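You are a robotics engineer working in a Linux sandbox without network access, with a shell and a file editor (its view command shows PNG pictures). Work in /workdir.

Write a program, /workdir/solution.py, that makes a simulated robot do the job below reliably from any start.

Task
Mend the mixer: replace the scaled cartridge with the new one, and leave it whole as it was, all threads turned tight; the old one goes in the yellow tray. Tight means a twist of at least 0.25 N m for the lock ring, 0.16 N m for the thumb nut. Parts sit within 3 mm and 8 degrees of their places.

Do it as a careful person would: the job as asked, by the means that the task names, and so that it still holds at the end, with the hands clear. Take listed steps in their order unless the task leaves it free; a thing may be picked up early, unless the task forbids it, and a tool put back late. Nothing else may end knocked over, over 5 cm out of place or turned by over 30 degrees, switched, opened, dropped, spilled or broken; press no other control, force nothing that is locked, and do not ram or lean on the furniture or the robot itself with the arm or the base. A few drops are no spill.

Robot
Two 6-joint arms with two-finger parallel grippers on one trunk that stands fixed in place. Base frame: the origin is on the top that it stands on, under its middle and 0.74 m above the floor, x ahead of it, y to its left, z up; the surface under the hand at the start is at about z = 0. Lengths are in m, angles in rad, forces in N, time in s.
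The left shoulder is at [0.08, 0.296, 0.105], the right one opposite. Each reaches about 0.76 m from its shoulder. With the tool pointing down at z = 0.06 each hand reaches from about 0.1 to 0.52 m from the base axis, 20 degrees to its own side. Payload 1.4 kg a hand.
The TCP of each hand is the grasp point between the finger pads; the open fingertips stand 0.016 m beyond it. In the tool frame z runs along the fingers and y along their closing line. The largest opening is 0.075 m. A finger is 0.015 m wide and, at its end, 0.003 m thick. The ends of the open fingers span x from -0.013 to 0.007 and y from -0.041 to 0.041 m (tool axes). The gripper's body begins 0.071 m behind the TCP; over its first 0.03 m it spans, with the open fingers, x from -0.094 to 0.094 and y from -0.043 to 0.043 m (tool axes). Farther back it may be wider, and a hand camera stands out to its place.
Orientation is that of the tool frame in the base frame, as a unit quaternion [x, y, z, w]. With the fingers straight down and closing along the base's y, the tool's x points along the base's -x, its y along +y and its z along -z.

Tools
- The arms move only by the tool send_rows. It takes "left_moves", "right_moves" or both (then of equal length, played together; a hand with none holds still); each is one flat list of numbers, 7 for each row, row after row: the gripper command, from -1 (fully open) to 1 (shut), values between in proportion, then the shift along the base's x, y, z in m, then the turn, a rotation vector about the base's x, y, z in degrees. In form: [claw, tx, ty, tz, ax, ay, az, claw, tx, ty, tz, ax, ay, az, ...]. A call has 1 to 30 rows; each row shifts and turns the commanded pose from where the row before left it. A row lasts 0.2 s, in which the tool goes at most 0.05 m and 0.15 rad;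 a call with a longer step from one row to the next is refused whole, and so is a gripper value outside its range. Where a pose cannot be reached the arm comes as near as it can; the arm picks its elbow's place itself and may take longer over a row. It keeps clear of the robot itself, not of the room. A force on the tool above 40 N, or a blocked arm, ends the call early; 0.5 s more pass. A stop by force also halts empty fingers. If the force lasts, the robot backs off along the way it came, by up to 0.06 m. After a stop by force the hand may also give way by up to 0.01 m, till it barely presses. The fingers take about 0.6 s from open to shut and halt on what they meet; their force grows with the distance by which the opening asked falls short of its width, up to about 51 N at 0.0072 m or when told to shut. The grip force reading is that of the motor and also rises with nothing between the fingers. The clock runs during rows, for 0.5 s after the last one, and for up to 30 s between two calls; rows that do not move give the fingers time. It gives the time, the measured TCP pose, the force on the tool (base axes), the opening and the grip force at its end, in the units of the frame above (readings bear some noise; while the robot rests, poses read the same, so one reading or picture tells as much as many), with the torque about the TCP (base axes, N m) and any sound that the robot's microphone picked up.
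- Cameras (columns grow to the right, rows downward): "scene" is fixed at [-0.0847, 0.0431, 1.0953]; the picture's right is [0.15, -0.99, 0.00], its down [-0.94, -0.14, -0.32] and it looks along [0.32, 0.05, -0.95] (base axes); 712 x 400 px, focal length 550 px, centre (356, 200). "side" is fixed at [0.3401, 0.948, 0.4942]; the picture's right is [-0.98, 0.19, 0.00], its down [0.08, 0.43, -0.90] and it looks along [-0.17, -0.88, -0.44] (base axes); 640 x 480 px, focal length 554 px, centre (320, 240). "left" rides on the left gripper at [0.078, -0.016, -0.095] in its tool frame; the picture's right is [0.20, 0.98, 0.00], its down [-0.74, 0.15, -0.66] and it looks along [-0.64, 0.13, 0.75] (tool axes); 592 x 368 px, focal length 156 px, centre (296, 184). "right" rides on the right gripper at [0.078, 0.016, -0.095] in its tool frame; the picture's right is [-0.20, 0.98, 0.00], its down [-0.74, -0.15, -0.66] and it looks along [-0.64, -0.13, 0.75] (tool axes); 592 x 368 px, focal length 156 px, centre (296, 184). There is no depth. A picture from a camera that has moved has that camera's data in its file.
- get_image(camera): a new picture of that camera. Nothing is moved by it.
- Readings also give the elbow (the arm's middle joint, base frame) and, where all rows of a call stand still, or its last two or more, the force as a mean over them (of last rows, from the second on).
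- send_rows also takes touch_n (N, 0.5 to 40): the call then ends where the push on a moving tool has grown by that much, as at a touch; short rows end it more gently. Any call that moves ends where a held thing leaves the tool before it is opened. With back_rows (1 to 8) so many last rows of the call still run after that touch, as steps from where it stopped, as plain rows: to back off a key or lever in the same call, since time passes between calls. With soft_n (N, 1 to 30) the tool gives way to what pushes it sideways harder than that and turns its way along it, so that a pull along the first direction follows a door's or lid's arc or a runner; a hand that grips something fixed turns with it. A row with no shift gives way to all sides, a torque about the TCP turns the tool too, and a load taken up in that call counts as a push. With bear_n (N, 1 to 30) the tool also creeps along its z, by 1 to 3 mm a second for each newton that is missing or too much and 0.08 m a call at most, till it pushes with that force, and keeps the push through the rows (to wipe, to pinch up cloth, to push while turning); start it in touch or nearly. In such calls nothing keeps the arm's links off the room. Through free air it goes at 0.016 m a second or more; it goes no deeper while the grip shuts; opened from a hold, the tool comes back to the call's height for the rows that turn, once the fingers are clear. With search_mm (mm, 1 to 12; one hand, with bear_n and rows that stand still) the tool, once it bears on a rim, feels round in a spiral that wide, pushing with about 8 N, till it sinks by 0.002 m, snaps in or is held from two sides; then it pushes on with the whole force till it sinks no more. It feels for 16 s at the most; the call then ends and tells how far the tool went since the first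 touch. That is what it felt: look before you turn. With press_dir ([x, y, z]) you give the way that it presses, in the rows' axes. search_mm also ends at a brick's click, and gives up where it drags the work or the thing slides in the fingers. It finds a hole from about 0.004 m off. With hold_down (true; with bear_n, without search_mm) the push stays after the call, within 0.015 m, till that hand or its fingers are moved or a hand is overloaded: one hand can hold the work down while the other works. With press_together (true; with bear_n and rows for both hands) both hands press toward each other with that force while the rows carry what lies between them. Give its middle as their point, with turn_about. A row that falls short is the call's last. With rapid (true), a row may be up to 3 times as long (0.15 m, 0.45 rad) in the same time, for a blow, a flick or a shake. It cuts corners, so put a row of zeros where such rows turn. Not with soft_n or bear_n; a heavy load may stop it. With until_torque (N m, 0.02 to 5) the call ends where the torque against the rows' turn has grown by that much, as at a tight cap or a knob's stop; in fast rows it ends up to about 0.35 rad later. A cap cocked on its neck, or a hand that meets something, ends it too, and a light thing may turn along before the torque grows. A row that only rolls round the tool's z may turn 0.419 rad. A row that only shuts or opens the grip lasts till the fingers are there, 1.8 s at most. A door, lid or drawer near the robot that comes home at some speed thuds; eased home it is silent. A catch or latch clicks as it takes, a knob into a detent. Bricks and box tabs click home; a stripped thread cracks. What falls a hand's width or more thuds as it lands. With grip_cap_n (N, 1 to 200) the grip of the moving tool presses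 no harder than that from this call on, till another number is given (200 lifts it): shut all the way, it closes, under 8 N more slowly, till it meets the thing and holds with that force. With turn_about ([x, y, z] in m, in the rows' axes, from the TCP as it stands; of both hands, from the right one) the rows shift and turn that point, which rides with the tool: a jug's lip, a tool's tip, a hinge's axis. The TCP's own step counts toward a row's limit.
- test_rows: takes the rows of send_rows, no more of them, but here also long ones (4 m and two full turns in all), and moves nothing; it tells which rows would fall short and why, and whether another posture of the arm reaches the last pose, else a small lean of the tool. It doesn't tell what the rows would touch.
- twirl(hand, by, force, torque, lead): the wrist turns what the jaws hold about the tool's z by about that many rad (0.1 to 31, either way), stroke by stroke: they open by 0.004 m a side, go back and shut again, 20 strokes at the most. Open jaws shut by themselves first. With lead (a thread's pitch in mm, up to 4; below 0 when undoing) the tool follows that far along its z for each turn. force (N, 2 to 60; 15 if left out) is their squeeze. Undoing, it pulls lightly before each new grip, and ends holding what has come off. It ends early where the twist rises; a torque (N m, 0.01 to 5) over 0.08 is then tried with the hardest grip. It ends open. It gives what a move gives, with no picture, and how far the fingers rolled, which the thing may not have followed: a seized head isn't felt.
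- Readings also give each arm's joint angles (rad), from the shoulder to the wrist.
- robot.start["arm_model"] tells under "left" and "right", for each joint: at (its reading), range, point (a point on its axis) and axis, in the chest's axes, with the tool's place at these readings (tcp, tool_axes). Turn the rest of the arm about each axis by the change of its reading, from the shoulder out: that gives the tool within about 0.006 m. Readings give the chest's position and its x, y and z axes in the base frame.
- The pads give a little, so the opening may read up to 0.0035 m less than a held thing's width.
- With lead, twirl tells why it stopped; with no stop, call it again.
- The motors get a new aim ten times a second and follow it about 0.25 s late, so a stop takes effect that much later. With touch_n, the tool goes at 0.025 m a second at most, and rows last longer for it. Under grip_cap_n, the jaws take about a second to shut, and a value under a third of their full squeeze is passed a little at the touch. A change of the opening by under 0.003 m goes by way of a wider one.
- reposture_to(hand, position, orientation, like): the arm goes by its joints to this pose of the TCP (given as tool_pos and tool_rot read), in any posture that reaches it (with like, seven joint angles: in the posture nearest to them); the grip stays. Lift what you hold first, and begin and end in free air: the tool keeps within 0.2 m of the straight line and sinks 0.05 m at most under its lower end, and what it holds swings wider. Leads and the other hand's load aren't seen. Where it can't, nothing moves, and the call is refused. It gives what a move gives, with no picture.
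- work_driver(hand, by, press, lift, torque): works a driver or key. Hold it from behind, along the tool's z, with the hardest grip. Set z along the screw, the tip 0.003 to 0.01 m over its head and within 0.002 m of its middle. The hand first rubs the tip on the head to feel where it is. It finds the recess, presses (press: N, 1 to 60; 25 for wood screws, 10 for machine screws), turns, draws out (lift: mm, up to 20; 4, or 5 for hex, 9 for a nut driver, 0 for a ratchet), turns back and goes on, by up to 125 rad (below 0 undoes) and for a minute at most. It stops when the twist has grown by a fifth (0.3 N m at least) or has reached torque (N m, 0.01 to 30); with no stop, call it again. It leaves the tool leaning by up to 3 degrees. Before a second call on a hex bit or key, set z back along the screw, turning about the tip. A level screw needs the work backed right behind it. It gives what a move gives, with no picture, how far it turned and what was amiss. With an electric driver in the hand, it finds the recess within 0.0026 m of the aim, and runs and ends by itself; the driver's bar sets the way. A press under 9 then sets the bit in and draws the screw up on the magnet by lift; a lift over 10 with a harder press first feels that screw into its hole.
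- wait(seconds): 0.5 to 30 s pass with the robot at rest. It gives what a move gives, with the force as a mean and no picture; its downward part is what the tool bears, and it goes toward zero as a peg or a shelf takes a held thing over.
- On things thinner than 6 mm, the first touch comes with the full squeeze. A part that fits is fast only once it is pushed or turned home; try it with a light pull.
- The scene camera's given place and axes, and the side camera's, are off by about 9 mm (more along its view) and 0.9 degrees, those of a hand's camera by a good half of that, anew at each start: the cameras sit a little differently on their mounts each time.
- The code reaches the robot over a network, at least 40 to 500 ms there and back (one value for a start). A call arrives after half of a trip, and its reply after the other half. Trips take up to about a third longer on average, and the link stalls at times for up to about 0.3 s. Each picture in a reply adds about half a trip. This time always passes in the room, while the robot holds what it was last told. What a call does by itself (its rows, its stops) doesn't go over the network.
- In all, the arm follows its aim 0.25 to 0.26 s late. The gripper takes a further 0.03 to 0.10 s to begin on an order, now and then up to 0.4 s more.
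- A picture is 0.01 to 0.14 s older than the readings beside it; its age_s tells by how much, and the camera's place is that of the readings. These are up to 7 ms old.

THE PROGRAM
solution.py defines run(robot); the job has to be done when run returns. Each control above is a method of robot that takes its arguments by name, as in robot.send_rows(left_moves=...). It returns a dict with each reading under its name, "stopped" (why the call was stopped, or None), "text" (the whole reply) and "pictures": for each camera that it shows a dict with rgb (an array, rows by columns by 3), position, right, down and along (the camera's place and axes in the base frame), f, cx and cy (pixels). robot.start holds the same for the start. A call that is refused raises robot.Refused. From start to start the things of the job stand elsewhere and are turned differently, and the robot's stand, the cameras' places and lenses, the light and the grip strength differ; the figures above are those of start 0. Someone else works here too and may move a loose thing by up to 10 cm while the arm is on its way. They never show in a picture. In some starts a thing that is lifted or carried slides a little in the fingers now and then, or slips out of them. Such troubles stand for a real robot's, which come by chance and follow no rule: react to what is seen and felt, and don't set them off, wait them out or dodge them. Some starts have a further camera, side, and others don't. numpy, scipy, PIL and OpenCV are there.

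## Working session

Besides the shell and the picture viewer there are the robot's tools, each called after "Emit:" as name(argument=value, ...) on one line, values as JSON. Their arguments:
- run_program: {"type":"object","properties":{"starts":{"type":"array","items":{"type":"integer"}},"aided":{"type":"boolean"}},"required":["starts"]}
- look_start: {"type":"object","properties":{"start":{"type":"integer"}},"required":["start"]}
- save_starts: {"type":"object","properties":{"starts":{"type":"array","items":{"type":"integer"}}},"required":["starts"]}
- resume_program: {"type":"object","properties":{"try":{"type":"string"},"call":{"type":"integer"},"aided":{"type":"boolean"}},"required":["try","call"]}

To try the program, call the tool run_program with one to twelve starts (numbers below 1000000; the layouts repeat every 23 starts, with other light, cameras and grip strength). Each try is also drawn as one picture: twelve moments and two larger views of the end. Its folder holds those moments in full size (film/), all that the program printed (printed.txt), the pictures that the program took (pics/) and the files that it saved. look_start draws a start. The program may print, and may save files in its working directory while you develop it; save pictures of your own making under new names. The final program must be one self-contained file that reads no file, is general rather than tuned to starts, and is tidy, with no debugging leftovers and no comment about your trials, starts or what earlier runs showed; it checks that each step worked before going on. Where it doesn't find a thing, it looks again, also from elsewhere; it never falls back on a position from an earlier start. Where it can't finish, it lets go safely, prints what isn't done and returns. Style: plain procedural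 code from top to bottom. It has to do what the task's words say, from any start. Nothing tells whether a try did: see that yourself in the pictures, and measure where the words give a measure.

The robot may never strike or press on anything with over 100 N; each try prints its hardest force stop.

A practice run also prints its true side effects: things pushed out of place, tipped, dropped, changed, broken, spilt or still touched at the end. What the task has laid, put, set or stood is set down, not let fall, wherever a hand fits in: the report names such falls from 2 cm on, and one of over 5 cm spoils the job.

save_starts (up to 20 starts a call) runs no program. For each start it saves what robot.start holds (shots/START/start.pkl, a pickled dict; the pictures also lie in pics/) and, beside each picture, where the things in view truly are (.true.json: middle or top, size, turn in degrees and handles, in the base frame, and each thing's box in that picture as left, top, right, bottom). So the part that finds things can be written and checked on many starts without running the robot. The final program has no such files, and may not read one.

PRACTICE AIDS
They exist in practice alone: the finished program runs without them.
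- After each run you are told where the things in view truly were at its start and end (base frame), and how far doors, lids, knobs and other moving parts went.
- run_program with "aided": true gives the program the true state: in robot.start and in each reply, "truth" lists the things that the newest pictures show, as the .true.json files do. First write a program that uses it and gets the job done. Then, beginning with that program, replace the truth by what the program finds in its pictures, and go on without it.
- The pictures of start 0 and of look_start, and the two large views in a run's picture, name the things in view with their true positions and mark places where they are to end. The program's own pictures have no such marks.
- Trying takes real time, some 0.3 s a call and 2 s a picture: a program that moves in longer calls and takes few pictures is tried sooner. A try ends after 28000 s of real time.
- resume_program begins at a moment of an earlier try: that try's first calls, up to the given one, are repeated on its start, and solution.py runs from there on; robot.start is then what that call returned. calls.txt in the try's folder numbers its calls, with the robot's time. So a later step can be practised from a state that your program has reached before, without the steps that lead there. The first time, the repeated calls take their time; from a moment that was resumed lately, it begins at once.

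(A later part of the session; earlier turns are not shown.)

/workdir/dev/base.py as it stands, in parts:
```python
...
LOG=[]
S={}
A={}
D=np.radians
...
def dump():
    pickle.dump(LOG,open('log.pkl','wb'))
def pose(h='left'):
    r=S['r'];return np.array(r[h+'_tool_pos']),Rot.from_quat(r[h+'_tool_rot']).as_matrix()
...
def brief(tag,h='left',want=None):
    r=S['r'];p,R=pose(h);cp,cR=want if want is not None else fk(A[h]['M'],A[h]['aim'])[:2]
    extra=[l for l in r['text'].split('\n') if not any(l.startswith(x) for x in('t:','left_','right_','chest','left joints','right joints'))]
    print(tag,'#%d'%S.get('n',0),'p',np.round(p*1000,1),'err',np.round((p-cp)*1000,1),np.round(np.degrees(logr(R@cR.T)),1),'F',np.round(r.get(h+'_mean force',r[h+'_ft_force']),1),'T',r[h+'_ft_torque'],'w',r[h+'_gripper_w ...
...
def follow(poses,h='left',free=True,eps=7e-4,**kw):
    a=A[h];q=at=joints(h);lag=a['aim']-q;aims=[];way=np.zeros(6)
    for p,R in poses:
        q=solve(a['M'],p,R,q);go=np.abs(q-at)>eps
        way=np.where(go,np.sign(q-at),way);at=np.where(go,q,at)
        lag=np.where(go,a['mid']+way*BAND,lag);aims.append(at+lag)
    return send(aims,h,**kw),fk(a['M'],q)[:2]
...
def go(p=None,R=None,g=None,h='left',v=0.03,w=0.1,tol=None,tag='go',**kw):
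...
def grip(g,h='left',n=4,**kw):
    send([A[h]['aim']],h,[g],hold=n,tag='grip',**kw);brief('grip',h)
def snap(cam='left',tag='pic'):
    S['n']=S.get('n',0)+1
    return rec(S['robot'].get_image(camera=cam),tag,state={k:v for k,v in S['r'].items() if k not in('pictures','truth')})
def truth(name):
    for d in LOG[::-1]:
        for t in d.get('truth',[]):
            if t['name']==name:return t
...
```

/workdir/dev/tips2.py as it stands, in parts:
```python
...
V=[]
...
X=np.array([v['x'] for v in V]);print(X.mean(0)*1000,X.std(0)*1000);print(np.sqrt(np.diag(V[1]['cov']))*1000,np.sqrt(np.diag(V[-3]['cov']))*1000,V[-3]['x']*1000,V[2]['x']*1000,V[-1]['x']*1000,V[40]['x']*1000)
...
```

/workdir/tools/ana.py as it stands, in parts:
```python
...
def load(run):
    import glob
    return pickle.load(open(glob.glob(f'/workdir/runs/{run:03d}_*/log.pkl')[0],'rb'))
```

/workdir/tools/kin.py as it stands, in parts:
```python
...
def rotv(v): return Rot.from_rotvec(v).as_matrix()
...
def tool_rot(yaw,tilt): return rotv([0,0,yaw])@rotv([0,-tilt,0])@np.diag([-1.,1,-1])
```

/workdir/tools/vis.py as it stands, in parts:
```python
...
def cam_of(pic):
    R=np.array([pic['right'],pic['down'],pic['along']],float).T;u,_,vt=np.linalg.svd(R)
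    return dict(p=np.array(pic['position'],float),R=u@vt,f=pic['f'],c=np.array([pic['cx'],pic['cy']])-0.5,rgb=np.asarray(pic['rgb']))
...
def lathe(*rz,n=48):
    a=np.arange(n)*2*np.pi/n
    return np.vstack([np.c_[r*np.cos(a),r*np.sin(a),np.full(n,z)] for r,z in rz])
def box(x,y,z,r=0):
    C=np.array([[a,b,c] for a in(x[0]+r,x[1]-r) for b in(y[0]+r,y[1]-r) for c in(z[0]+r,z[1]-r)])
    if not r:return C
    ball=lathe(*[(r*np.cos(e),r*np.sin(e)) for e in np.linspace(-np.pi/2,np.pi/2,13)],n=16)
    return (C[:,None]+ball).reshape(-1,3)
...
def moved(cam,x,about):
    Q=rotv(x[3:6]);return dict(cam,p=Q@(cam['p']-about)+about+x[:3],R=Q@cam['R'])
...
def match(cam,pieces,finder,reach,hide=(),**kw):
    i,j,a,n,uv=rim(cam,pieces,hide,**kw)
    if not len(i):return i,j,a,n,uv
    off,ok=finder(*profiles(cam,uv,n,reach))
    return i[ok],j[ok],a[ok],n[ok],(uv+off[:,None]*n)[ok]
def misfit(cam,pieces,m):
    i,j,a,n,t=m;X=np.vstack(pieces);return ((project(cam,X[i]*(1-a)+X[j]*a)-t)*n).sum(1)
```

View /workdir/v/a.png

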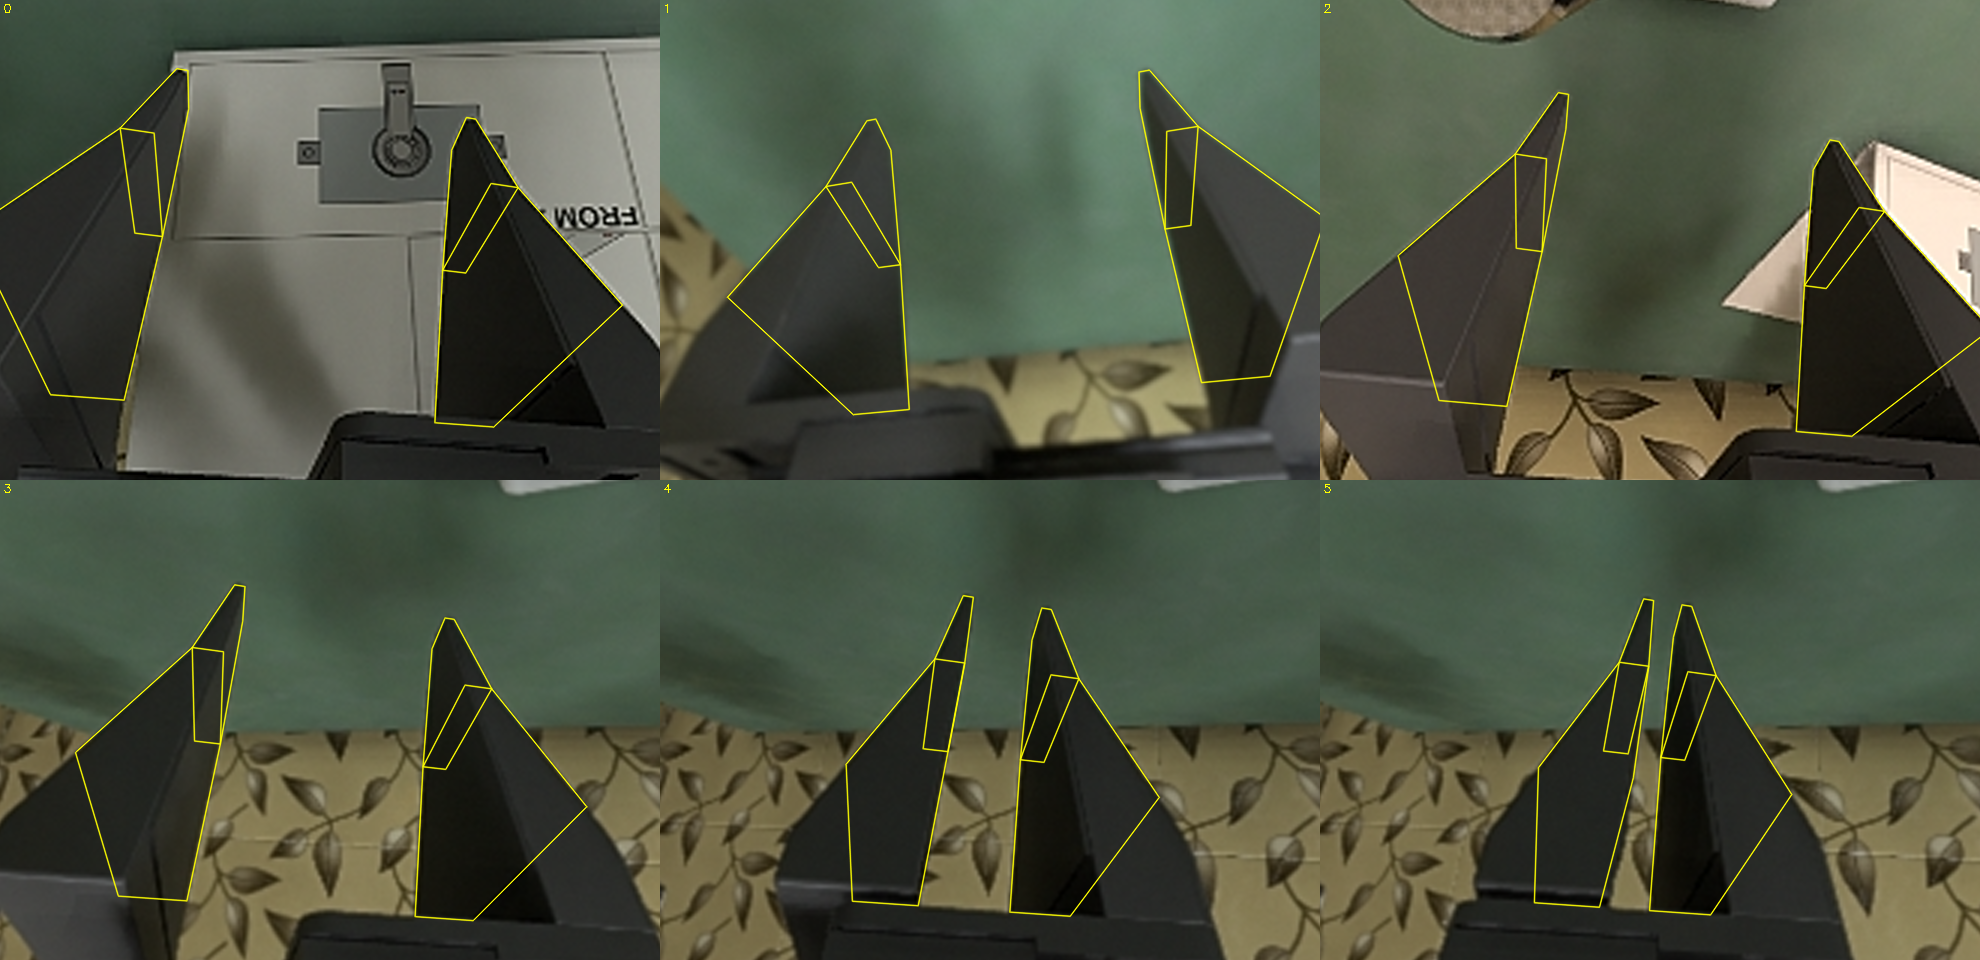

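```bash
cd /workdir
sed -i 's/^def green(p).*/def green(p): return np.log((np.maximum(p[...,1],0)+8)\/(np.maximum(p[...,0]+p[...,2],0)\/2+8))/' tools/vis.py
cat > dev/loc.py <<'E'
from scipy.optimize import least_squares
MOUNT_P=np.array([.078,-.016,-.0951]);MOUNT_R=rotv(np.radians([-34.335,-27.945,74.696]))
FP=np.array([-4.83,7.06,-0.07,2.68,-27.35,6.84,0.59,7.45,-54.47,7.,2.7,19.7,-10.02])*1e-3
def finger(w,p=FP):
    lv=[np.array([[x,y,z] for x in q[:2] for y in q[2:4]]) for q,z in zip([p[0:4],p[4:8],p[8:12]],[.016,p[12],-.04])]
    return [np.vstack(lv[k:k+2])*[1,s,1]+[0,s*w/2,0] for s in(1,-1) for k in(0,1)]
PLATE=box((-.0502,.054),(-.0846,.0846),(.0048,.026),.007)
OCC=[lathe((.030,.018),(.028,.11),(.018,.125)),lathe((.017,.12),(.017,.162)),box((-.082,0),(-.012,.012),(.136,.148)),box((-.1,0),(-.014,.014),(.05,.082)),box((-.013,.013),(-.108,-.088),(0,.004)),box((-.013,.013),(.088,.108),(0,.004))]
G=np.array([0,0,.010])
C=dict(mount=np.zeros(6),x=np.zeros(6))
def fit_mount(views):
    x=np.zeros(6)
    for reach in(14,10,6,3,2,1.5):
        ms=[]
        for c,w in views:
            m=match(moved(c,x,c['p']),finger(w),edge_dark,reach,step=1.5);X=np.vstack(finger(w));ok=(X[m[0]]*(1-m[2])+X[m[1]]*m[2])[:,2]>-.03;ms.append([q[ok] for q in m])
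        f=lambda x:np.r_[np.concatenate([misfit(moved(c,x,c['p']),finger(w),m) for (c,w),m in zip(views,ms)])/(.1+.1*reach),(x[:3]-[0,0,.003])/.004,x[3:]/.005]
        x=least_squares(f,x,loss='cauchy',f_scale=1.5,x_scale=.01).x
    return x
def toolcam(pic): 
    return moved(dict(cam_of(pic),p=MOUNT_P,R=MOUNT_R),C['mount'],MOUNT_P)
def tpose():
    p,R=pose();return p+C['x'][:3],rotv(C['x'][3:])@R
def gpos():
    p,R=tpose();return p+R@G
def locate(reaches=(6,3,2,1.5),hide=True,tag='loc',update=True):
    pic=snap(tag=tag)['pictures']['left'];c=toolcam(pic);p,R=pose();c0=dict(c,p=p+R@c['p'],R=R@c['R']);x=x0=C['x'].copy();m0=C['m']
    for reach in reaches:
        Q=rotv(x[3:]);occ=[o+m0 for o in OCC]+[F@(Q@R).T+p+x[:3] for F in finger(S['r']['left_gripper_width'])]
        m=match(moved(c0,x,p),[PLATE+m0],edge_white,reach,occ)
        f=lambda x:np.r_[misfit(moved(c0,x,p),[PLATE+m0],m)/(.1+.1*reach),(x-x0)[:3]/(.01 if reaches[0]>8 else .001),(x-x0)[3:]/(.08 if reaches[0]>8 else .005)]
        o=least_squares(f,x,loss='cauchy',f_scale=1.5,x_scale=.01);x=o.x
    if update:C['x']=x
    LOG[-1]['x']=x;LOG[-1]['mount']=C['mount'];LOG[-1]['m']=m0
    print('locate',np.round(x[:3]*1000,1),np.round(np.degrees(x[3:]),2),len(m[0]),'G',np.round((p+x[:3]+rotv(x[3:])@R@G-m0)*1000,1))
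def toread(g,R):
    return np.array(g)-R@G-C['x'][:3],rotv(-C['x'][3:])@R
def tgo(g,R,**kw): return go(*toread(g,R),**kw)
def gw(w): return float(np.clip(1-2*w/.075,-1,1))
def tt(*names):
    print('   TRUE',[(t['name'],t['centre'],t['yaw'],t['tilt']) for t in S['r'].get('truth',[]) if t['name'] in names])
def setup():
    m=np.array(truth('cover dome')['centre']);m[2]=0;C['m']=m;C['az']=az=np.arctan2(m[1]-.3,m[0]-.06)
    p,R=pose();go([p[0]-.04,p[1],.21],tool_rot(0,D(18)))
    go(m+[-.03,0,.21],tool_rot(az,D(13)));views=[]
    for g in(-1,.2):
        grip(g);views.append((dict(cam_of(snap()['pictures']['left']),p=MOUNT_P,R=MOUNT_R),S['r']['left_gripper_width']))
    C['mount']=fit_mount(views);print('mount',C['mount']*1000);grip(-1)
    locate((20,14,8,4,2,1.5));go(m+[0,0,.2],tool_rot(az,D(13)));locate()
def save(name='state'):
    pickle.dump((A,C),open(name+'.pkl','wb'));print('SAVED',name,'at call',S.get('n'))
def restore(path):
    a,c=pickle.load(open(path,'rb'));A.update(a);C.update(c)
def arc(g,yaw0,yaw1,tilt,dz=0,w=.12,**kw):
    n=int(abs(yaw1-yaw0)/w)+1
    return follow([toread(g+[0,0,dz*t],tool_rot(yaw0+(yaw1-yaw0)*t,tilt)) for t in np.arange(1,n+1)/n],**kw)
E
cat > b.sh <<'E'
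#!/bin/bash
cat tools/kin.py tools/vis.py dev/base.py dev/loc.py "$@" > solution.py
E
cat > dev/e5.py <<'E'
def main(robot):
    setup();m=C['m'];az=C['az'];T=D(14)
    g=m+[0,0,.156]
    tgo(g+[0,0,.03],tool_rot(az-D(45),T),g=gw(.05));locate()
    tgo(g,tool_rot(az-D(45),T),v=.006);locate();snap('side')
    grip(1,grip_cap_n=25);locate();tt('thumb nut');save()
    y=az-D(45)
    for k in range(8):
        arc(g,y,y+D(2),T);y+=D(2);brief('turn');snap('side');tt('thumb nut')
    for k in range(3):
        arc(g,y,y+D(25),T);y+=D(25);brief('turn');locate();tt('thumb nut')
    for k in range(4):
        grip(gw(.045));arc(g,az+D(45),az-D(45),T);brief('back');locate();grip(1)
        arc(g,az-D(45),az+D(45),T);brief('turn');locate();tt('thumb nut','mixer handle')
    save('end')
E
./b.sh dev/e5.py
```

```text
(no output)
```

Emit:
run_program(starts=[20], aided=true)

```text
start 20: the program crashed; ended at 13 s after 10 calls; force stops 0; side effects: none; picture: runs/009_start20/film.png
truly, at the start (base frame, m): new cartridge middle [0.191, -0.061, 0.043], turned -66.0 degrees; mixer handle middle [0.308, 0.15, 0.136], turned -90.0 degrees; cover dome middle [0.34, 0.15, 0.109], turned -90.0 degrees; thumb nut middle [0.34, 0.15, 0.154], turned -90.0 degrees; yellow tray top [0.356, -0.067, 0.004], turned -129.0 degrees; leaflet middle [0.569, 0.373, 0.133], turned -86.0 degrees; scrap tray middle [0.356, -0.067, 0.013], turned -129.0 degrees
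truly, at the end (base frame, m): new cartridge middle [0.191, -0.061, 0.043], turned -66.0 degrees; mixer handle middle [0.308, 0.15, 0.136], turned -90.0 degrees; cover dome middle [0.34, 0.15, 0.109], turned -90.0 degrees; thumb nut middle [0.34, 0.15, 0.154], turned -90.0 degrees; yellow tray top [0.356, -0.067, 0.004], turned -129.0 degrees; scrap tray middle [0.356, -0.067, 0.013], turned -129.0 degrees; leaflet middle [0.569, 0.373, 0.133], turned -86.0 degrees
go[] #1 p [356.6 294.5 209.7] err [-0.8  0.2 -0.3] [ 0.   0.2 -0. ] F [4.1 1.3 3.2] T [-0.05, -0.1, -0.03] w 0.0749 0.0  
go[] #2 p [308.2 147.8 210. ] err [-1.8 -2.2  0. ] [-0.2  0.3 -0.2] F [-4.6  3.4 -6. ] T [-0.01, -0.06, -0.08] w 0.0749 0.1  
grip #3 p [308.1 147.7 210.1] err [-1.   1.1 -0.2] [ 0.  -0.5 -0.1] F [-5.   3.8 -6. ] T [0.04, -0.13, -0.02] w 0.0749 0.1  
grip #5 p [308.2 147.5 210.3] err [-0.9  0.9 -0. ] [-0.1 -0.5 -0.1] F [-4.1  3.3 -5.1] T [0.02, -0.11, -0.03] w 0.0301 0.0  
mount [ 0.3295  1.5624  7.0672 -2.9655 12.0999 11.0773]
grip #7 p [308.3 147.4 210.4] err [-0.8  0.8  0.1] [-0.1 -0.5 -0.1] F [-4.   3.  -4.9] T [-0.02, -0.09, 0.0] w 0.0744 0.1  
locate [ 2.9 -1.1  5.1] [ 0.63 -2.56 -6.27] 98 G [-26.6  -5.  205.8]
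go[] #9 p [338.  150.5 199.7] err [-2.   0.5 -0.3] [0.3 0.4 0.1] F [-6.   2.2 -5.5] T [0.05, 0.05, 0.05] w 0.0744 0.2  
locate [ 1.8 -1.4  5.3] [ 0.64 -2.47 -6.54] 103 G [  2.   -2.1 195.3]
Traceback (most recent call last):
  File "solution.py", line 187, in run
    try: main(robot)
         ~~~~^^^^^^^
  File "solution.py", line 248, in main
    tgo(g+[0,0,.03],tool_rot(az-D(45),T),g=gw(.05));locate()
    ~~~^^^^^^^^^^^^^^^^^^^^^^^^^^^^^^^^^^^^^^^^^^^^
TypeError: tgo() got multiple values for argument 'g'
```

```bash
cd /workdir; cut -c1-200 runs/009_start20/printed.txt
```

```text
go[] #1 p [356.6 294.5 209.7] err [-0.8  0.2 -0.3] [ 0.   0.2 -0. ] F [4.1 1.3 3.2] T [-0.05, -0.1, -0.03] w 0.0749 0.0  
go[] #2 p [308.2 147.8 210. ] err [-1.8 -2.2  0. ] [-0.2  0.3 -0.2] F [-4.6  3.4 -6. ] T [-0.01, -0.06, -0.08] w 0.0749 0.1  
grip #3 p [308.1 147.7 210.1] err [-1.   1.1 -0.2] [ 0.  -0.5 -0.1] F [-5.   3.8 -6. ] T [0.04, -0.13, -0.02] w 0.0749 0.1  
grip #5 p [308.2 147.5 210.3] err [-0.9  0.9 -0. ] [-0.1 -0.5 -0.1] F [-4.1  3.3 -5.1] T [0.02, -0.11, -0.03] w 0.0301 0.0  
mount [ 0.3295  1.5624  7.0672 -2.9655 12.0999 11.0773]
grip #7 p [308.3 147.4 210.4] err [-0.8  0.8  0.1] [-0.1 -0.5 -0.1] F [-4.   3.  -4.9] T [-0.02, -0.09, 0.0] w 0.0744 0.1  
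locate [ 2.9 -1.1  5.1] [ 0.63 -2.56 -6.27] 98 G [-26.6  -5.  205.8]
go[] #9 p [338.  150.5 199.7] err [-2.   0.5 -0.3] [0.3 0.4 0.1] F [-6.   2.2 -5.5] T [0.05, 0.05, 0.05] w 0.0744 0.2  
locate [ 1.8 -1.4  5.3] [ 0.64 -2.47 -6.54] 103 G [  2.   -2.1 195.3]
Traceback (most recent call last):
  File "solution.py", line 187, in run
    try: main(robot)
         ~~~~^^^^^^^
  File "solution.py", line 248, in main
    tgo(g+[0,0,.03],tool_rot(az-D(45),T),g=gw(.05));locate()
    ~~~^^^^^^^^^^^^^^^^^^^^^^^^^^^^^^^^^^^^^^^^^^^^
TypeError: tgo() got multiple values for argument 'g'
```

```bash
cd /workdir && ls dev tools runs && cat b.sh && cat tools/kin.py tools/vis.py
```

```text
dev:
base.py
e1.py
e2.py
e3.py
e4.py
e5.py
loc.py
plate1.py
plate2.py
plate3.py
tips1.py
tips2.py

runs:
003_start1
004_start1
005_start20
006_start20
007_start20
008_start20
009_start20

tools:
V.py
ana.py
jd.py
kin.py
mont.py
vis.py
#!/bin/bash
cat tools/kin.py tools/vis.py dev/base.py dev/loc.py "$@" > solution.py
import numpy as np
from scipy.spatial.transform import Rotation as Rot
JOINTS=[0,1,3,4,5,6]
def rotv(v): return Rot.from_rotvec(v).as_matrix()
def logr(R): return Rot.from_matrix(R).as_rotvec()
def make_model(start,hand):
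    m=start['arm_model'][hand]
    chest=np.array(start['chest position'])
    ax=np.array(m['axis'])[JOINTS]; ax/=np.linalg.norm(ax,axis=1)[:,None]
    R=np.array(m['tool_axes']).T; u,_,vt=np.linalg.svd(R)
    return dict(at=np.array(m['at'])[JOINTS],pts=np.array(m['point'])[JOINTS]+chest,ax=ax,tcp=np.array(m['tcp'])+chest,R=u@vt,rng=np.array(m['range'])[JOINTS])
def fk(M,q):
    R=np.eye(3);t=np.zeros(3);A=[];P=[]
    for i in range(6):
        a=R@M['ax'][i];p=R@M['pts'][i]+t;A.append(a);P.append(p)
        Q=rotv(a*(q[i]-M['at'][i]));R=Q@R;t=Q@(t-p)+p
    p=R@M['tcp']+t;A=np.array(A)
    return p,R@M['R'],np.vstack([np.cross(A,p-np.array(P)).T,A.T])
def ik(M,p,R,q=None):
    q=M['at'].copy() if q is None else np.array(q,float)
    for _ in range(60):
        a,B,J=fk(M,q);e=np.r_[p-a,logr(R@B.T)]
        if np.abs(e).max()<1e-6:break
        d=np.linalg.solve(J.T@J+1e-6*np.eye(6),J.T@e);q+=d*min(1,0.4/np.abs(d).max())
    return q
def tool_rot(yaw,tilt): return rotv([0,0,yaw])@rotv([0,-tilt,0])@np.diag([-1.,1,-1])
import cv2
from scipy.ndimage import map_coordinates, gaussian_filter1d
def cam_of(pic):
    R=np.array([pic['right'],pic['down'],pic['along']],float).T;u,_,vt=np.linalg.svd(R)
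    return dict(p=np.array(pic['position'],float),R=u@vt,f=pic['f'],c=np.array([pic['cx'],pic['cy']])-0.5,rgb=np.asarray(pic['rgb']))
def project(cam,X):
    Y=(np.asarray(X,float)-cam['p'])@cam['R']
    return cam['f']*Y[...,:2]/np.maximum(Y[...,2:],1e-3)+cam['c']
def ray(cam,uv):
    uv=np.asarray(uv,float);d=np.concatenate([(uv-cam['c'])/cam['f'],np.ones(uv.shape[:-1]+(1,))],-1)
    return d@cam['R'].T
def on_plane(cam,uv,z):
    d=ray(cam,uv);return cam['p']+d*((z-cam['p'][2])/d[...,2:])
def lathe(*rz,n=48):
    a=np.arange(n)*2*np.pi/n
    return np.vstack([np.c_[r*np.cos(a),r*np.sin(a),np.full(n,z)] for r,z in rz])
def box(x,y,z,r=0):
    C=np.array([[a,b,c] for a in(x[0]+r,x[1]-r) for b in(y[0]+r,y[1]-r) for c in(z[0]+r,z[1]-r)])
    if not r:return C
    ball=lathe(*[(r*np.cos(e),r*np.sin(e)) for e in np.linspace(-np.pi/2,np.pi/2,13)],n=16)
    return (C[:,None]+ball).reshape(-1,3)
def outline(cam,X,step=2.0):
    uv=project(cam,X);h=cv2.convexHull(uv.astype(np.float32),returnPoints=False)[:,0];h=np.r_[h,h[0]]
    e=np.diff(uv[h],axis=0);l=np.linalg.norm(e,axis=1)+1e-9;s=np.r_[0,np.cumsum(l)]
    t=np.arange(step/2,s[-1],max(step,s[-1]/400));k=np.searchsorted(s,t)-1;a=((t-s[k])/l[k])[:,None]
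    n=np.c_[e[k,1],-e[k,0]]/l[k,None]
    return h[k],h[k+1],a,n
def hull_mask(cam,pieces,grow=0):
    m=np.zeros(cam['rgb'].shape[:2],np.uint8)
    for X in pieces:
        cv2.fillConvexPoly(m,cv2.convexHull(np.round(np.clip(project(cam,X),-3000,3000)*8).astype(np.int32)),1,shift=3)
    return cv2.dilate(m,cv2.getStructuringElement(cv2.MORPH_ELLIPSE,(2*grow+1,)*2)) if grow else m
def sample(img,uv): return map_coordinates(img,[uv[...,1],uv[...,0]],order=1,mode='nearest')
def draw(cam,pieces,z=3,img=None,col=(0,255,255)):
    if img is None: img=cv2.resize(np.ascontiguousarray(cam['rgb'][:,:,::-1]),None,fx=z,fy=z,interpolation=cv2.INTER_CUBIC)
    for X in pieces:
        cv2.polylines(img,[cv2.convexHull(np.round((np.clip(project(cam,X),-3000,3000)+.5)*z*8-4).astype(np.int32))],True,col,1,cv2.LINE_AA,3)
    return img
def moved(cam,x,about):
    Q=rotv(x[3:6]);return dict(cam,p=Q@(cam['p']-about)+about+x[:3],R=Q@cam['R'])
def rim(cam,pieces,hide=(),grow=2,step=2.0,use=None):
    """sample points of the union's silhouette: indices into vstack(pieces), blend, normals"""
    uvs=[project(cam,X) for X in pieces];hulls=[cv2.convexHull(u.astype(np.float32))[:,0] for u in uvs]
    H,W=cam['rgb'].shape[:2];mask=hull_mask(cam,hide,grow);out=[];base=0
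    for k,X in enumerate(pieces):
        if use is None or k in use:
            i,j,a,n=outline(cam,X,step);uv=project(cam,X[i]*(1-a)+X[j]*a)
            ok=(sample(mask,uv)==0)&(uv[:,0]>4)&(uv[:,1]>4)&(uv[:,0]<W-5)&(uv[:,1]<H-5)
            for m,h in enumerate(hulls):
                if m!=k:
                    e=np.roll(h,-1,0)-h;nn=np.c_[e[:,1],-e[:,0]];nn/=np.linalg.norm(nn,axis=1)[:,None]+1e-9
                    ok&=((uv+1.0*n)@nn.T-(h*nn).sum(1)).max(1)>0.7
            out.append((i[ok]+base,j[ok]+base,a[ok],n[ok],uv[ok]))
        base+=len(X)
    return [np.concatenate(c) for c in zip(*out)]
def profiles(cam,uv,n,reach):
    rgb=cam['rgb'].astype(np.float32);t=np.arange(-reach-3,reach+3.01,.25)
    P=uv[:,None]+t[:,None]*n[:,None];tan=np.c_[-n[:,1],n[:,0]][:,None]
    return t,sum(cv2.remap(rgb,*(P+k*tan).astype(np.float32).transpose(2,0,1),cv2.INTER_CUBIC,borderMode=cv2.BORDER_REPLICATE) for k in(-.7,0,.7))/3
def peak(t,d,gate,least):
    sc=d*gate*(d>=np.roll(d,1,1))*(d>np.roll(d,-1,1));sc[:,:12]=0;sc[:,-12:]=0
    k=np.clip(sc.argmax(1),1,len(t)-2);r=np.arange(len(k))
    return t[k]+.125*(d[r,k-1]-d[r,k+1])/np.minimum(d[r,k-1]-2*d[r,k]+d[r,k+1],-1e-6),sc[r,k]>least
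def slope(p): return gaussian_filter1d(p,2.,axis=1,order=1)*4
def green(p): return np.log((np.maximum(p[...,1],0)+8)/(np.maximum(p[...,0]+p[...,2],0)/2+8))
def edge_dark(t,p):
    l=p@[.3,.59,.11];return peak(t,slope(l),(np.roll(l,8,1)<85)&(np.abs(np.roll(green(p),10,1))<.1),3)
def edge_white(t,p):
    g=green(p);return peak(t,-slope(p@[.5,0,.5]),(np.roll(g,-10,1)>.13)&(np.roll(g,8,1)<.12),4)
def match(cam,pieces,finder,reach,hide=(),**kw):
    i,j,a,n,uv=rim(cam,pieces,hide,**kw)
    if not len(i):return i,j,a,n,uv
    off,ok=finder(*profiles(cam,uv,n,reach))
    return i[ok],j[ok],a[ok],n[ok],(uv+off[:,None]*n)[ok]
def misfit(cam,pieces,m):
    i,j,a,n,t=m;X=np.vstack(pieces);return ((project(cam,X[i]*(1-a)+X[j]*a)-t)*n).sum(1)
```

```bash
cd /workdir && cat dev/base.py dev/loc.py dev/e5.py
```

```text
import pickle
LOG=[]
S={}
A={}
D=np.radians
BAND=np.array([5.5,13,16,12,9,6.5])*1e-3
WAY=np.array([1,1,1,-1,-1,1]);BACK=np.array([12,12,16,12,14,14])*1e-3
def rec(r,tag,**kw):
    d={k:v for k,v in r.items() if k not in('pictures',)}
    d['tag']=tag; d.update(kw)
    if r.get('pictures'): d['pictures']=r['pictures']
    LOG.append(d)
    if 'left_tool_pos' in r: S['r']=r
    return r
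def dump():
    pickle.dump(LOG,open('log.pkl','wb'))
def pose(h='left'):
    r=S['r'];return np.array(r[h+'_tool_pos']),Rot.from_quat(r[h+'_tool_rot']).as_matrix()
def joints(h='left'): return ik(A[h]['M'],*pose(h),np.array(S['r'][h+'_joint angles'])[JOINTS])
def init(robot):
    S['robot']=robot; rec(robot.start,'start')
    s=robot.start if 'arm_model' in robot.start else pickle.load(open('/workdir/shots/20/start.pkl','rb'))
    for h in('left','right'):
        A[h]=dict(M=make_model(s,h),mid=np.zeros(6),g=float(np.clip(1-2*S['r'][h+'_gripper_width']/0.075,-1,1)))
        A[h]['aim']=joints(h)
def brief(tag,h='left',want=None):
    r=S['r'];p,R=pose(h);cp,cR=want if want is not None else fk(A[h]['M'],A[h]['aim'])[:2]
    extra=[l for l in r['text'].split('\n') if not any(l.startswith(x) for x in('t:','left_','right_','chest','left joints','right joints'))]
    print(tag,'#%d'%S.get('n',0),'p',np.round(p*1000,1),'err',np.round((p-cp)*1000,1),np.round(np.degrees(logr(R@cR.T)),1),'F',np.round(r.get(h+'_mean force',r[h+'_ft_force']),1),'T',r[h+'_ft_torque'],'w',r[h+'_gripper_width'],r[h+'_gripper_force'],r['stopped'] or '',extra or '')
def solve(M,p,R,q):
    q=ik(M,p,R,q)
    for _ in range(8):
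        over=q[3]-(M['rng'][3,1]-0.03)
        if over<1e-4:break
        R=rotv(-fk(M,q)[2][3:,3]*over*0.55)@R;q=ik(M,p,R,q)
    return q
def send(aims,h='left',grips=None,hold=2,tag='',**kw):
    a=A[h];p,R,_=fk(a['M'],a['aim']);rows=[];qs=[]
    for k,q in enumerate(aims):
        g=a['g'] if grips is None else grips[k]
        p2,R2,_=fk(a['M'],q);dp=p2-p;dr=logr(R2@R.T);n=int(max(np.linalg.norm(dp)/0.049,np.linalg.norm(dr)/0.149))+1
        rows+=[[g,*(dp/n),*np.degrees(dr/n)]]*n;p,R=p2,R2
    a['g']=g
    rows+=[[g,0,0,0,0,0,0]]*hold
    for k in range(0,len(rows),30):
        r=S['robot'].send_rows(**{h+'_moves':[float(x) for row in rows[k:k+30] for x in row]},**kw);S['n']=S.get('n',0)+1
        rec(r,tag,aim=aims[-1],hand=h)
        if r['stopped'] or 'out of reach' in r['text']:
            a['aim']=joints(h);brief('STOP '+tag,h);return False
    a['aim']=aims[-1];return True
def follow(poses,h='left',free=True,eps=7e-4,**kw):
    a=A[h];q=at=joints(h);lag=a['aim']-q;aims=[];way=np.zeros(6)
    for p,R in poses:
        q=solve(a['M'],p,R,q);go=np.abs(q-at)>eps
        way=np.where(go,np.sign(q-at),way);at=np.where(go,q,at)
        lag=np.where(go,a['mid']+way*BAND,lag);aims.append(at+lag)
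    return send(aims,h,**kw),fk(a['M'],q)[:2]
def line(p0,R0,p,R,v=0.03,w=0.1):
    dp=p-p0;dr=logr(R@R0.T);n=int(max(np.linalg.norm(dp)/v,np.linalg.norm(dr)/w))+1
    return [(p0+dp*t,rotv(dr*t)@R0) for t in np.arange(1,n+1)/n]
def go(p=None,R=None,g=None,h='left',v=0.03,w=0.1,tol=None,tag='go',**kw):
    p0,R0=pose(h);p=p0 if p is None else np.array(p,float);R=R0 if R is None else R
    if g is not None:A[h]['g']=g
    ok,want=follow(line(p0,R0,p,R,v,w),h,tag=tag,**kw);errs=[]
    for k in range(4 if tol else 0):
        a=A[h];q=solve(a['M'],p,R,joints(h));aim=q+a['mid']+WAY*BAND
        back=aim-WAY*(2*BAND+BACK)
        ok=send([back,back,back,aim-WAY*BACK,aim-WAY*BACK*.6,aim-WAY*BACK*.3,aim-WAY*BACK*.1,aim],h,tag=tag+'+')
        a['mid']=a['mid']+q-joints(h)
        e=np.linalg.norm(pose(h)[0]-p);errs.append(round(e*1000,1))
        if e<tol or not ok:break
    brief(tag+str([float(e) for e in errs]),h,want);return ok
def grip(g,h='left',n=4,**kw):
    send([A[h]['aim']],h,[g],hold=n,tag='grip',**kw);brief('grip',h)
def snap(cam='left',tag='pic'):
    S['n']=S.get('n',0)+1
    return rec(S['robot'].get_image(camera=cam),tag,state={k:v for k,v in S['r'].items() if k not in('pictures','truth')})
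def truth(name):
    for d in LOG[::-1]:
        for t in d.get('truth',[]):
            if t['name']==name:return t
def run(robot):
    np.set_printoptions(precision=4,suppress=True)
    init(robot)
    try: main(robot)
    finally: dump()
from scipy.optimize import least_squares
MOUNT_P=np.array([.078,-.016,-.0951]);MOUNT_R=rotv(np.radians([-34.335,-27.945,74.696]))
FP=np.array([-4.83,7.06,-0.07,2.68,-27.35,6.84,0.59,7.45,-54.47,7.,2.7,19.7,-10.02])*1e-3
def finger(w,p=FP):
    lv=[np.array([[x,y,z] for x in q[:2] for y in q[2:4]]) for q,z in zip([p[0:4],p[4:8],p[8:12]],[.016,p[12],-.04])]
    return [np.vstack(lv[k:k+2])*[1,s,1]+[0,s*w/2,0] for s in(1,-1) for k in(0,1)]
PLATE=box((-.0502,.054),(-.0846,.0846),(.0048,.026),.007)
OCC=[lathe((.030,.018),(.028,.11),(.018,.125)),lathe((.017,.12),(.017,.162)),box((-.082,0),(-.012,.012),(.136,.148)),box((-.1,0),(-.014,.014),(.05,.082)),box((-.013,.013),(-.108,-.088),(0,.004)),box((-.013,.013),(.088,.108),(0,.004))]
G=np.array([0,0,.010])
C=dict(mount=np.zeros(6),x=np.zeros(6))
def fit_mount(views):
    x=np.zeros(6)
    for reach in(14,10,6,3,2,1.5):
        ms=[]
        for c,w in views:
            m=match(moved(c,x,c['p']),finger(w),edge_dark,reach,step=1.5);X=np.vstack(finger(w));ok=(X[m[0]]*(1-m[2])+X[m[1]]*m[2])[:,2]>-.03;ms.append([q[ok] for q in m])
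        f=lambda x:np.r_[np.concatenate([misfit(moved(c,x,c['p']),finger(w),m) for (c,w),m in zip(views,ms)])/(.1+.1*reach),(x[:3]-[0,0,.003])/.004,x[3:]/.005]
        x=least_squares(f,x,loss='cauchy',f_scale=1.5,x_scale=.01).x
    return x
def toolcam(pic): 
    return moved(dict(cam_of(pic),p=MOUNT_P,R=MOUNT_R),C['mount'],MOUNT_P)
def tpose():
    p,R=pose();return p+C['x'][:3],rotv(C['x'][3:])@R
def gpos():
    p,R=tpose();return p+R@G
def locate(reaches=(6,3,2,1.5),hide=True,tag='loc',update=True):
    pic=snap(tag=tag)['pictures']['left'];c=toolcam(pic);p,R=pose();c0=dict(c,p=p+R@c['p'],R=R@c['R']);x=x0=C['x'].copy();m0=C['m']
    for reach in reaches:
        Q=rotv(x[3:]);occ=[o+m0 for o in OCC]+[F@(Q@R).T+p+x[:3] for F in finger(S['r']['left_gripper_width'])]
        m=match(moved(c0,x,p),[PLATE+m0],edge_white,reach,occ)
        f=lambda x:np.r_[misfit(moved(c0,x,p),[PLATE+m0],m)/(.1+.1*reach),(x-x0)[:3]/(.01 if reaches[0]>8 else .001),(x-x0)[3:]/(.08 if reaches[0]>8 else .005)]
        o=least_squares(f,x,loss='cauchy',f_scale=1.5,x_scale=.01);x=o.x
    if update:C['x']=x
    LOG[-1]['x']=x;LOG[-1]['mount']=C['mount'];LOG[-1]['m']=m0
    print('locate',np.round(x[:3]*1000,1),np.round(np.degrees(x[3:]),2),len(m[0]),'G',np.round((p+x[:3]+rotv(x[3:])@R@G-m0)*1000,1))
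def toread(g,R):
    return np.array(g)-R@G-C['x'][:3],rotv(-C['x'][3:])@R
def tgo(g,R,**kw): return go(*toread(g,R),**kw)
def gw(w): return float(np.clip(1-2*w/.075,-1,1))
def tt(*names):
    print('   TRUE',[(t['name'],t['centre'],t['yaw'],t['tilt']) for t in S['r'].get('truth',[]) if t['name'] in names])
def setup():
    m=np.array(truth('cover dome')['centre']);m[2]=0;C['m']=m;C['az']=az=np.arctan2(m[1]-.3,m[0]-.06)
    p,R=pose();go([p[0]-.04,p[1],.21],tool_rot(0,D(18)))
    go(m+[-.03,0,.21],tool_rot(az,D(13)));views=[]
    for g in(-1,.2):
        grip(g);views.append((dict(cam_of(snap()['pictures']['left']),p=MOUNT_P,R=MOUNT_R),S['r']['left_gripper_width']))
    C['mount']=fit_mount(views);print('mount',C['mount']*1000);grip(-1)
    locate((20,14,8,4,2,1.5));go(m+[0,0,.2],tool_rot(az,D(13)));locate()
def save(name='state'):
    pickle.dump((A,C),open(name+'.pkl','wb'));print('SAVED',name,'at call',S.get('n'))
def restore(path):
    a,c=pickle.load(open(path,'rb'));A.update(a);C.update(c)
def arc(g,yaw0,yaw1,tilt,dz=0,w=.12,**kw):
    n=int(abs(yaw1-yaw0)/w)+1
    return follow([toread(g+[0,0,dz*t],tool_rot(yaw0+(yaw1-yaw0)*t,tilt)) for t in np.arange(1,n+1)/n],**kw)
def main(robot):
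    setup();m=C['m'];az=C['az'];T=D(14)
    g=m+[0,0,.156]
    tgo(g+[0,0,.03],tool_rot(az-D(45),T),g=gw(.05));locate()
    tgo(g,tool_rot(az-D(45),T),v=.006);locate();snap('side')
    grip(1,grip_cap_n=25);locate();tt('thumb nut');save()
    y=az-D(45)
    for k in range(8):
        arc(g,y,y+D(2),T);y+=D(2);brief('turn');snap('side');tt('thumb nut')
    for k in range(3):
        arc(g,y,y+D(25),T);y+=D(25);brief('turn');locate();tt('thumb nut')
    for k in range(4):
        grip(gw(.045));arc(g,az+D(45),az-D(45),T);brief('back');locate();grip(1)
        arc(g,az-D(45),az+D(45),T);brief('turn');locate();tt('thumb nut','mixer handle')
    save('end')
```

```bash
cd /workdir && sed -i 's/^def toread(g,R):/def toread(at,R):/; s/return np.array(g)-R@G/return np.array(at)-R@G/; s/^def tgo(g,R,\*\*kw): return go(\*toread(g,R),\*\*kw)/def tgo(at,R,**kw): return go(*toread(at,R),**kw)/' dev/loc.py && grep -n "toread" dev/loc.py && ./b.sh dev/e5.py
```

```text
36:def toread(at,R):
38:def tgo(at,R,**kw): return go(*toread(at,R),**kw)
56:    return follow([toread(g+[0,0,dz*t],tool_rot(yaw0+(yaw1-yaw0)*t,tilt)) for t in np.arange(1,n+1)/n],**kw)
```

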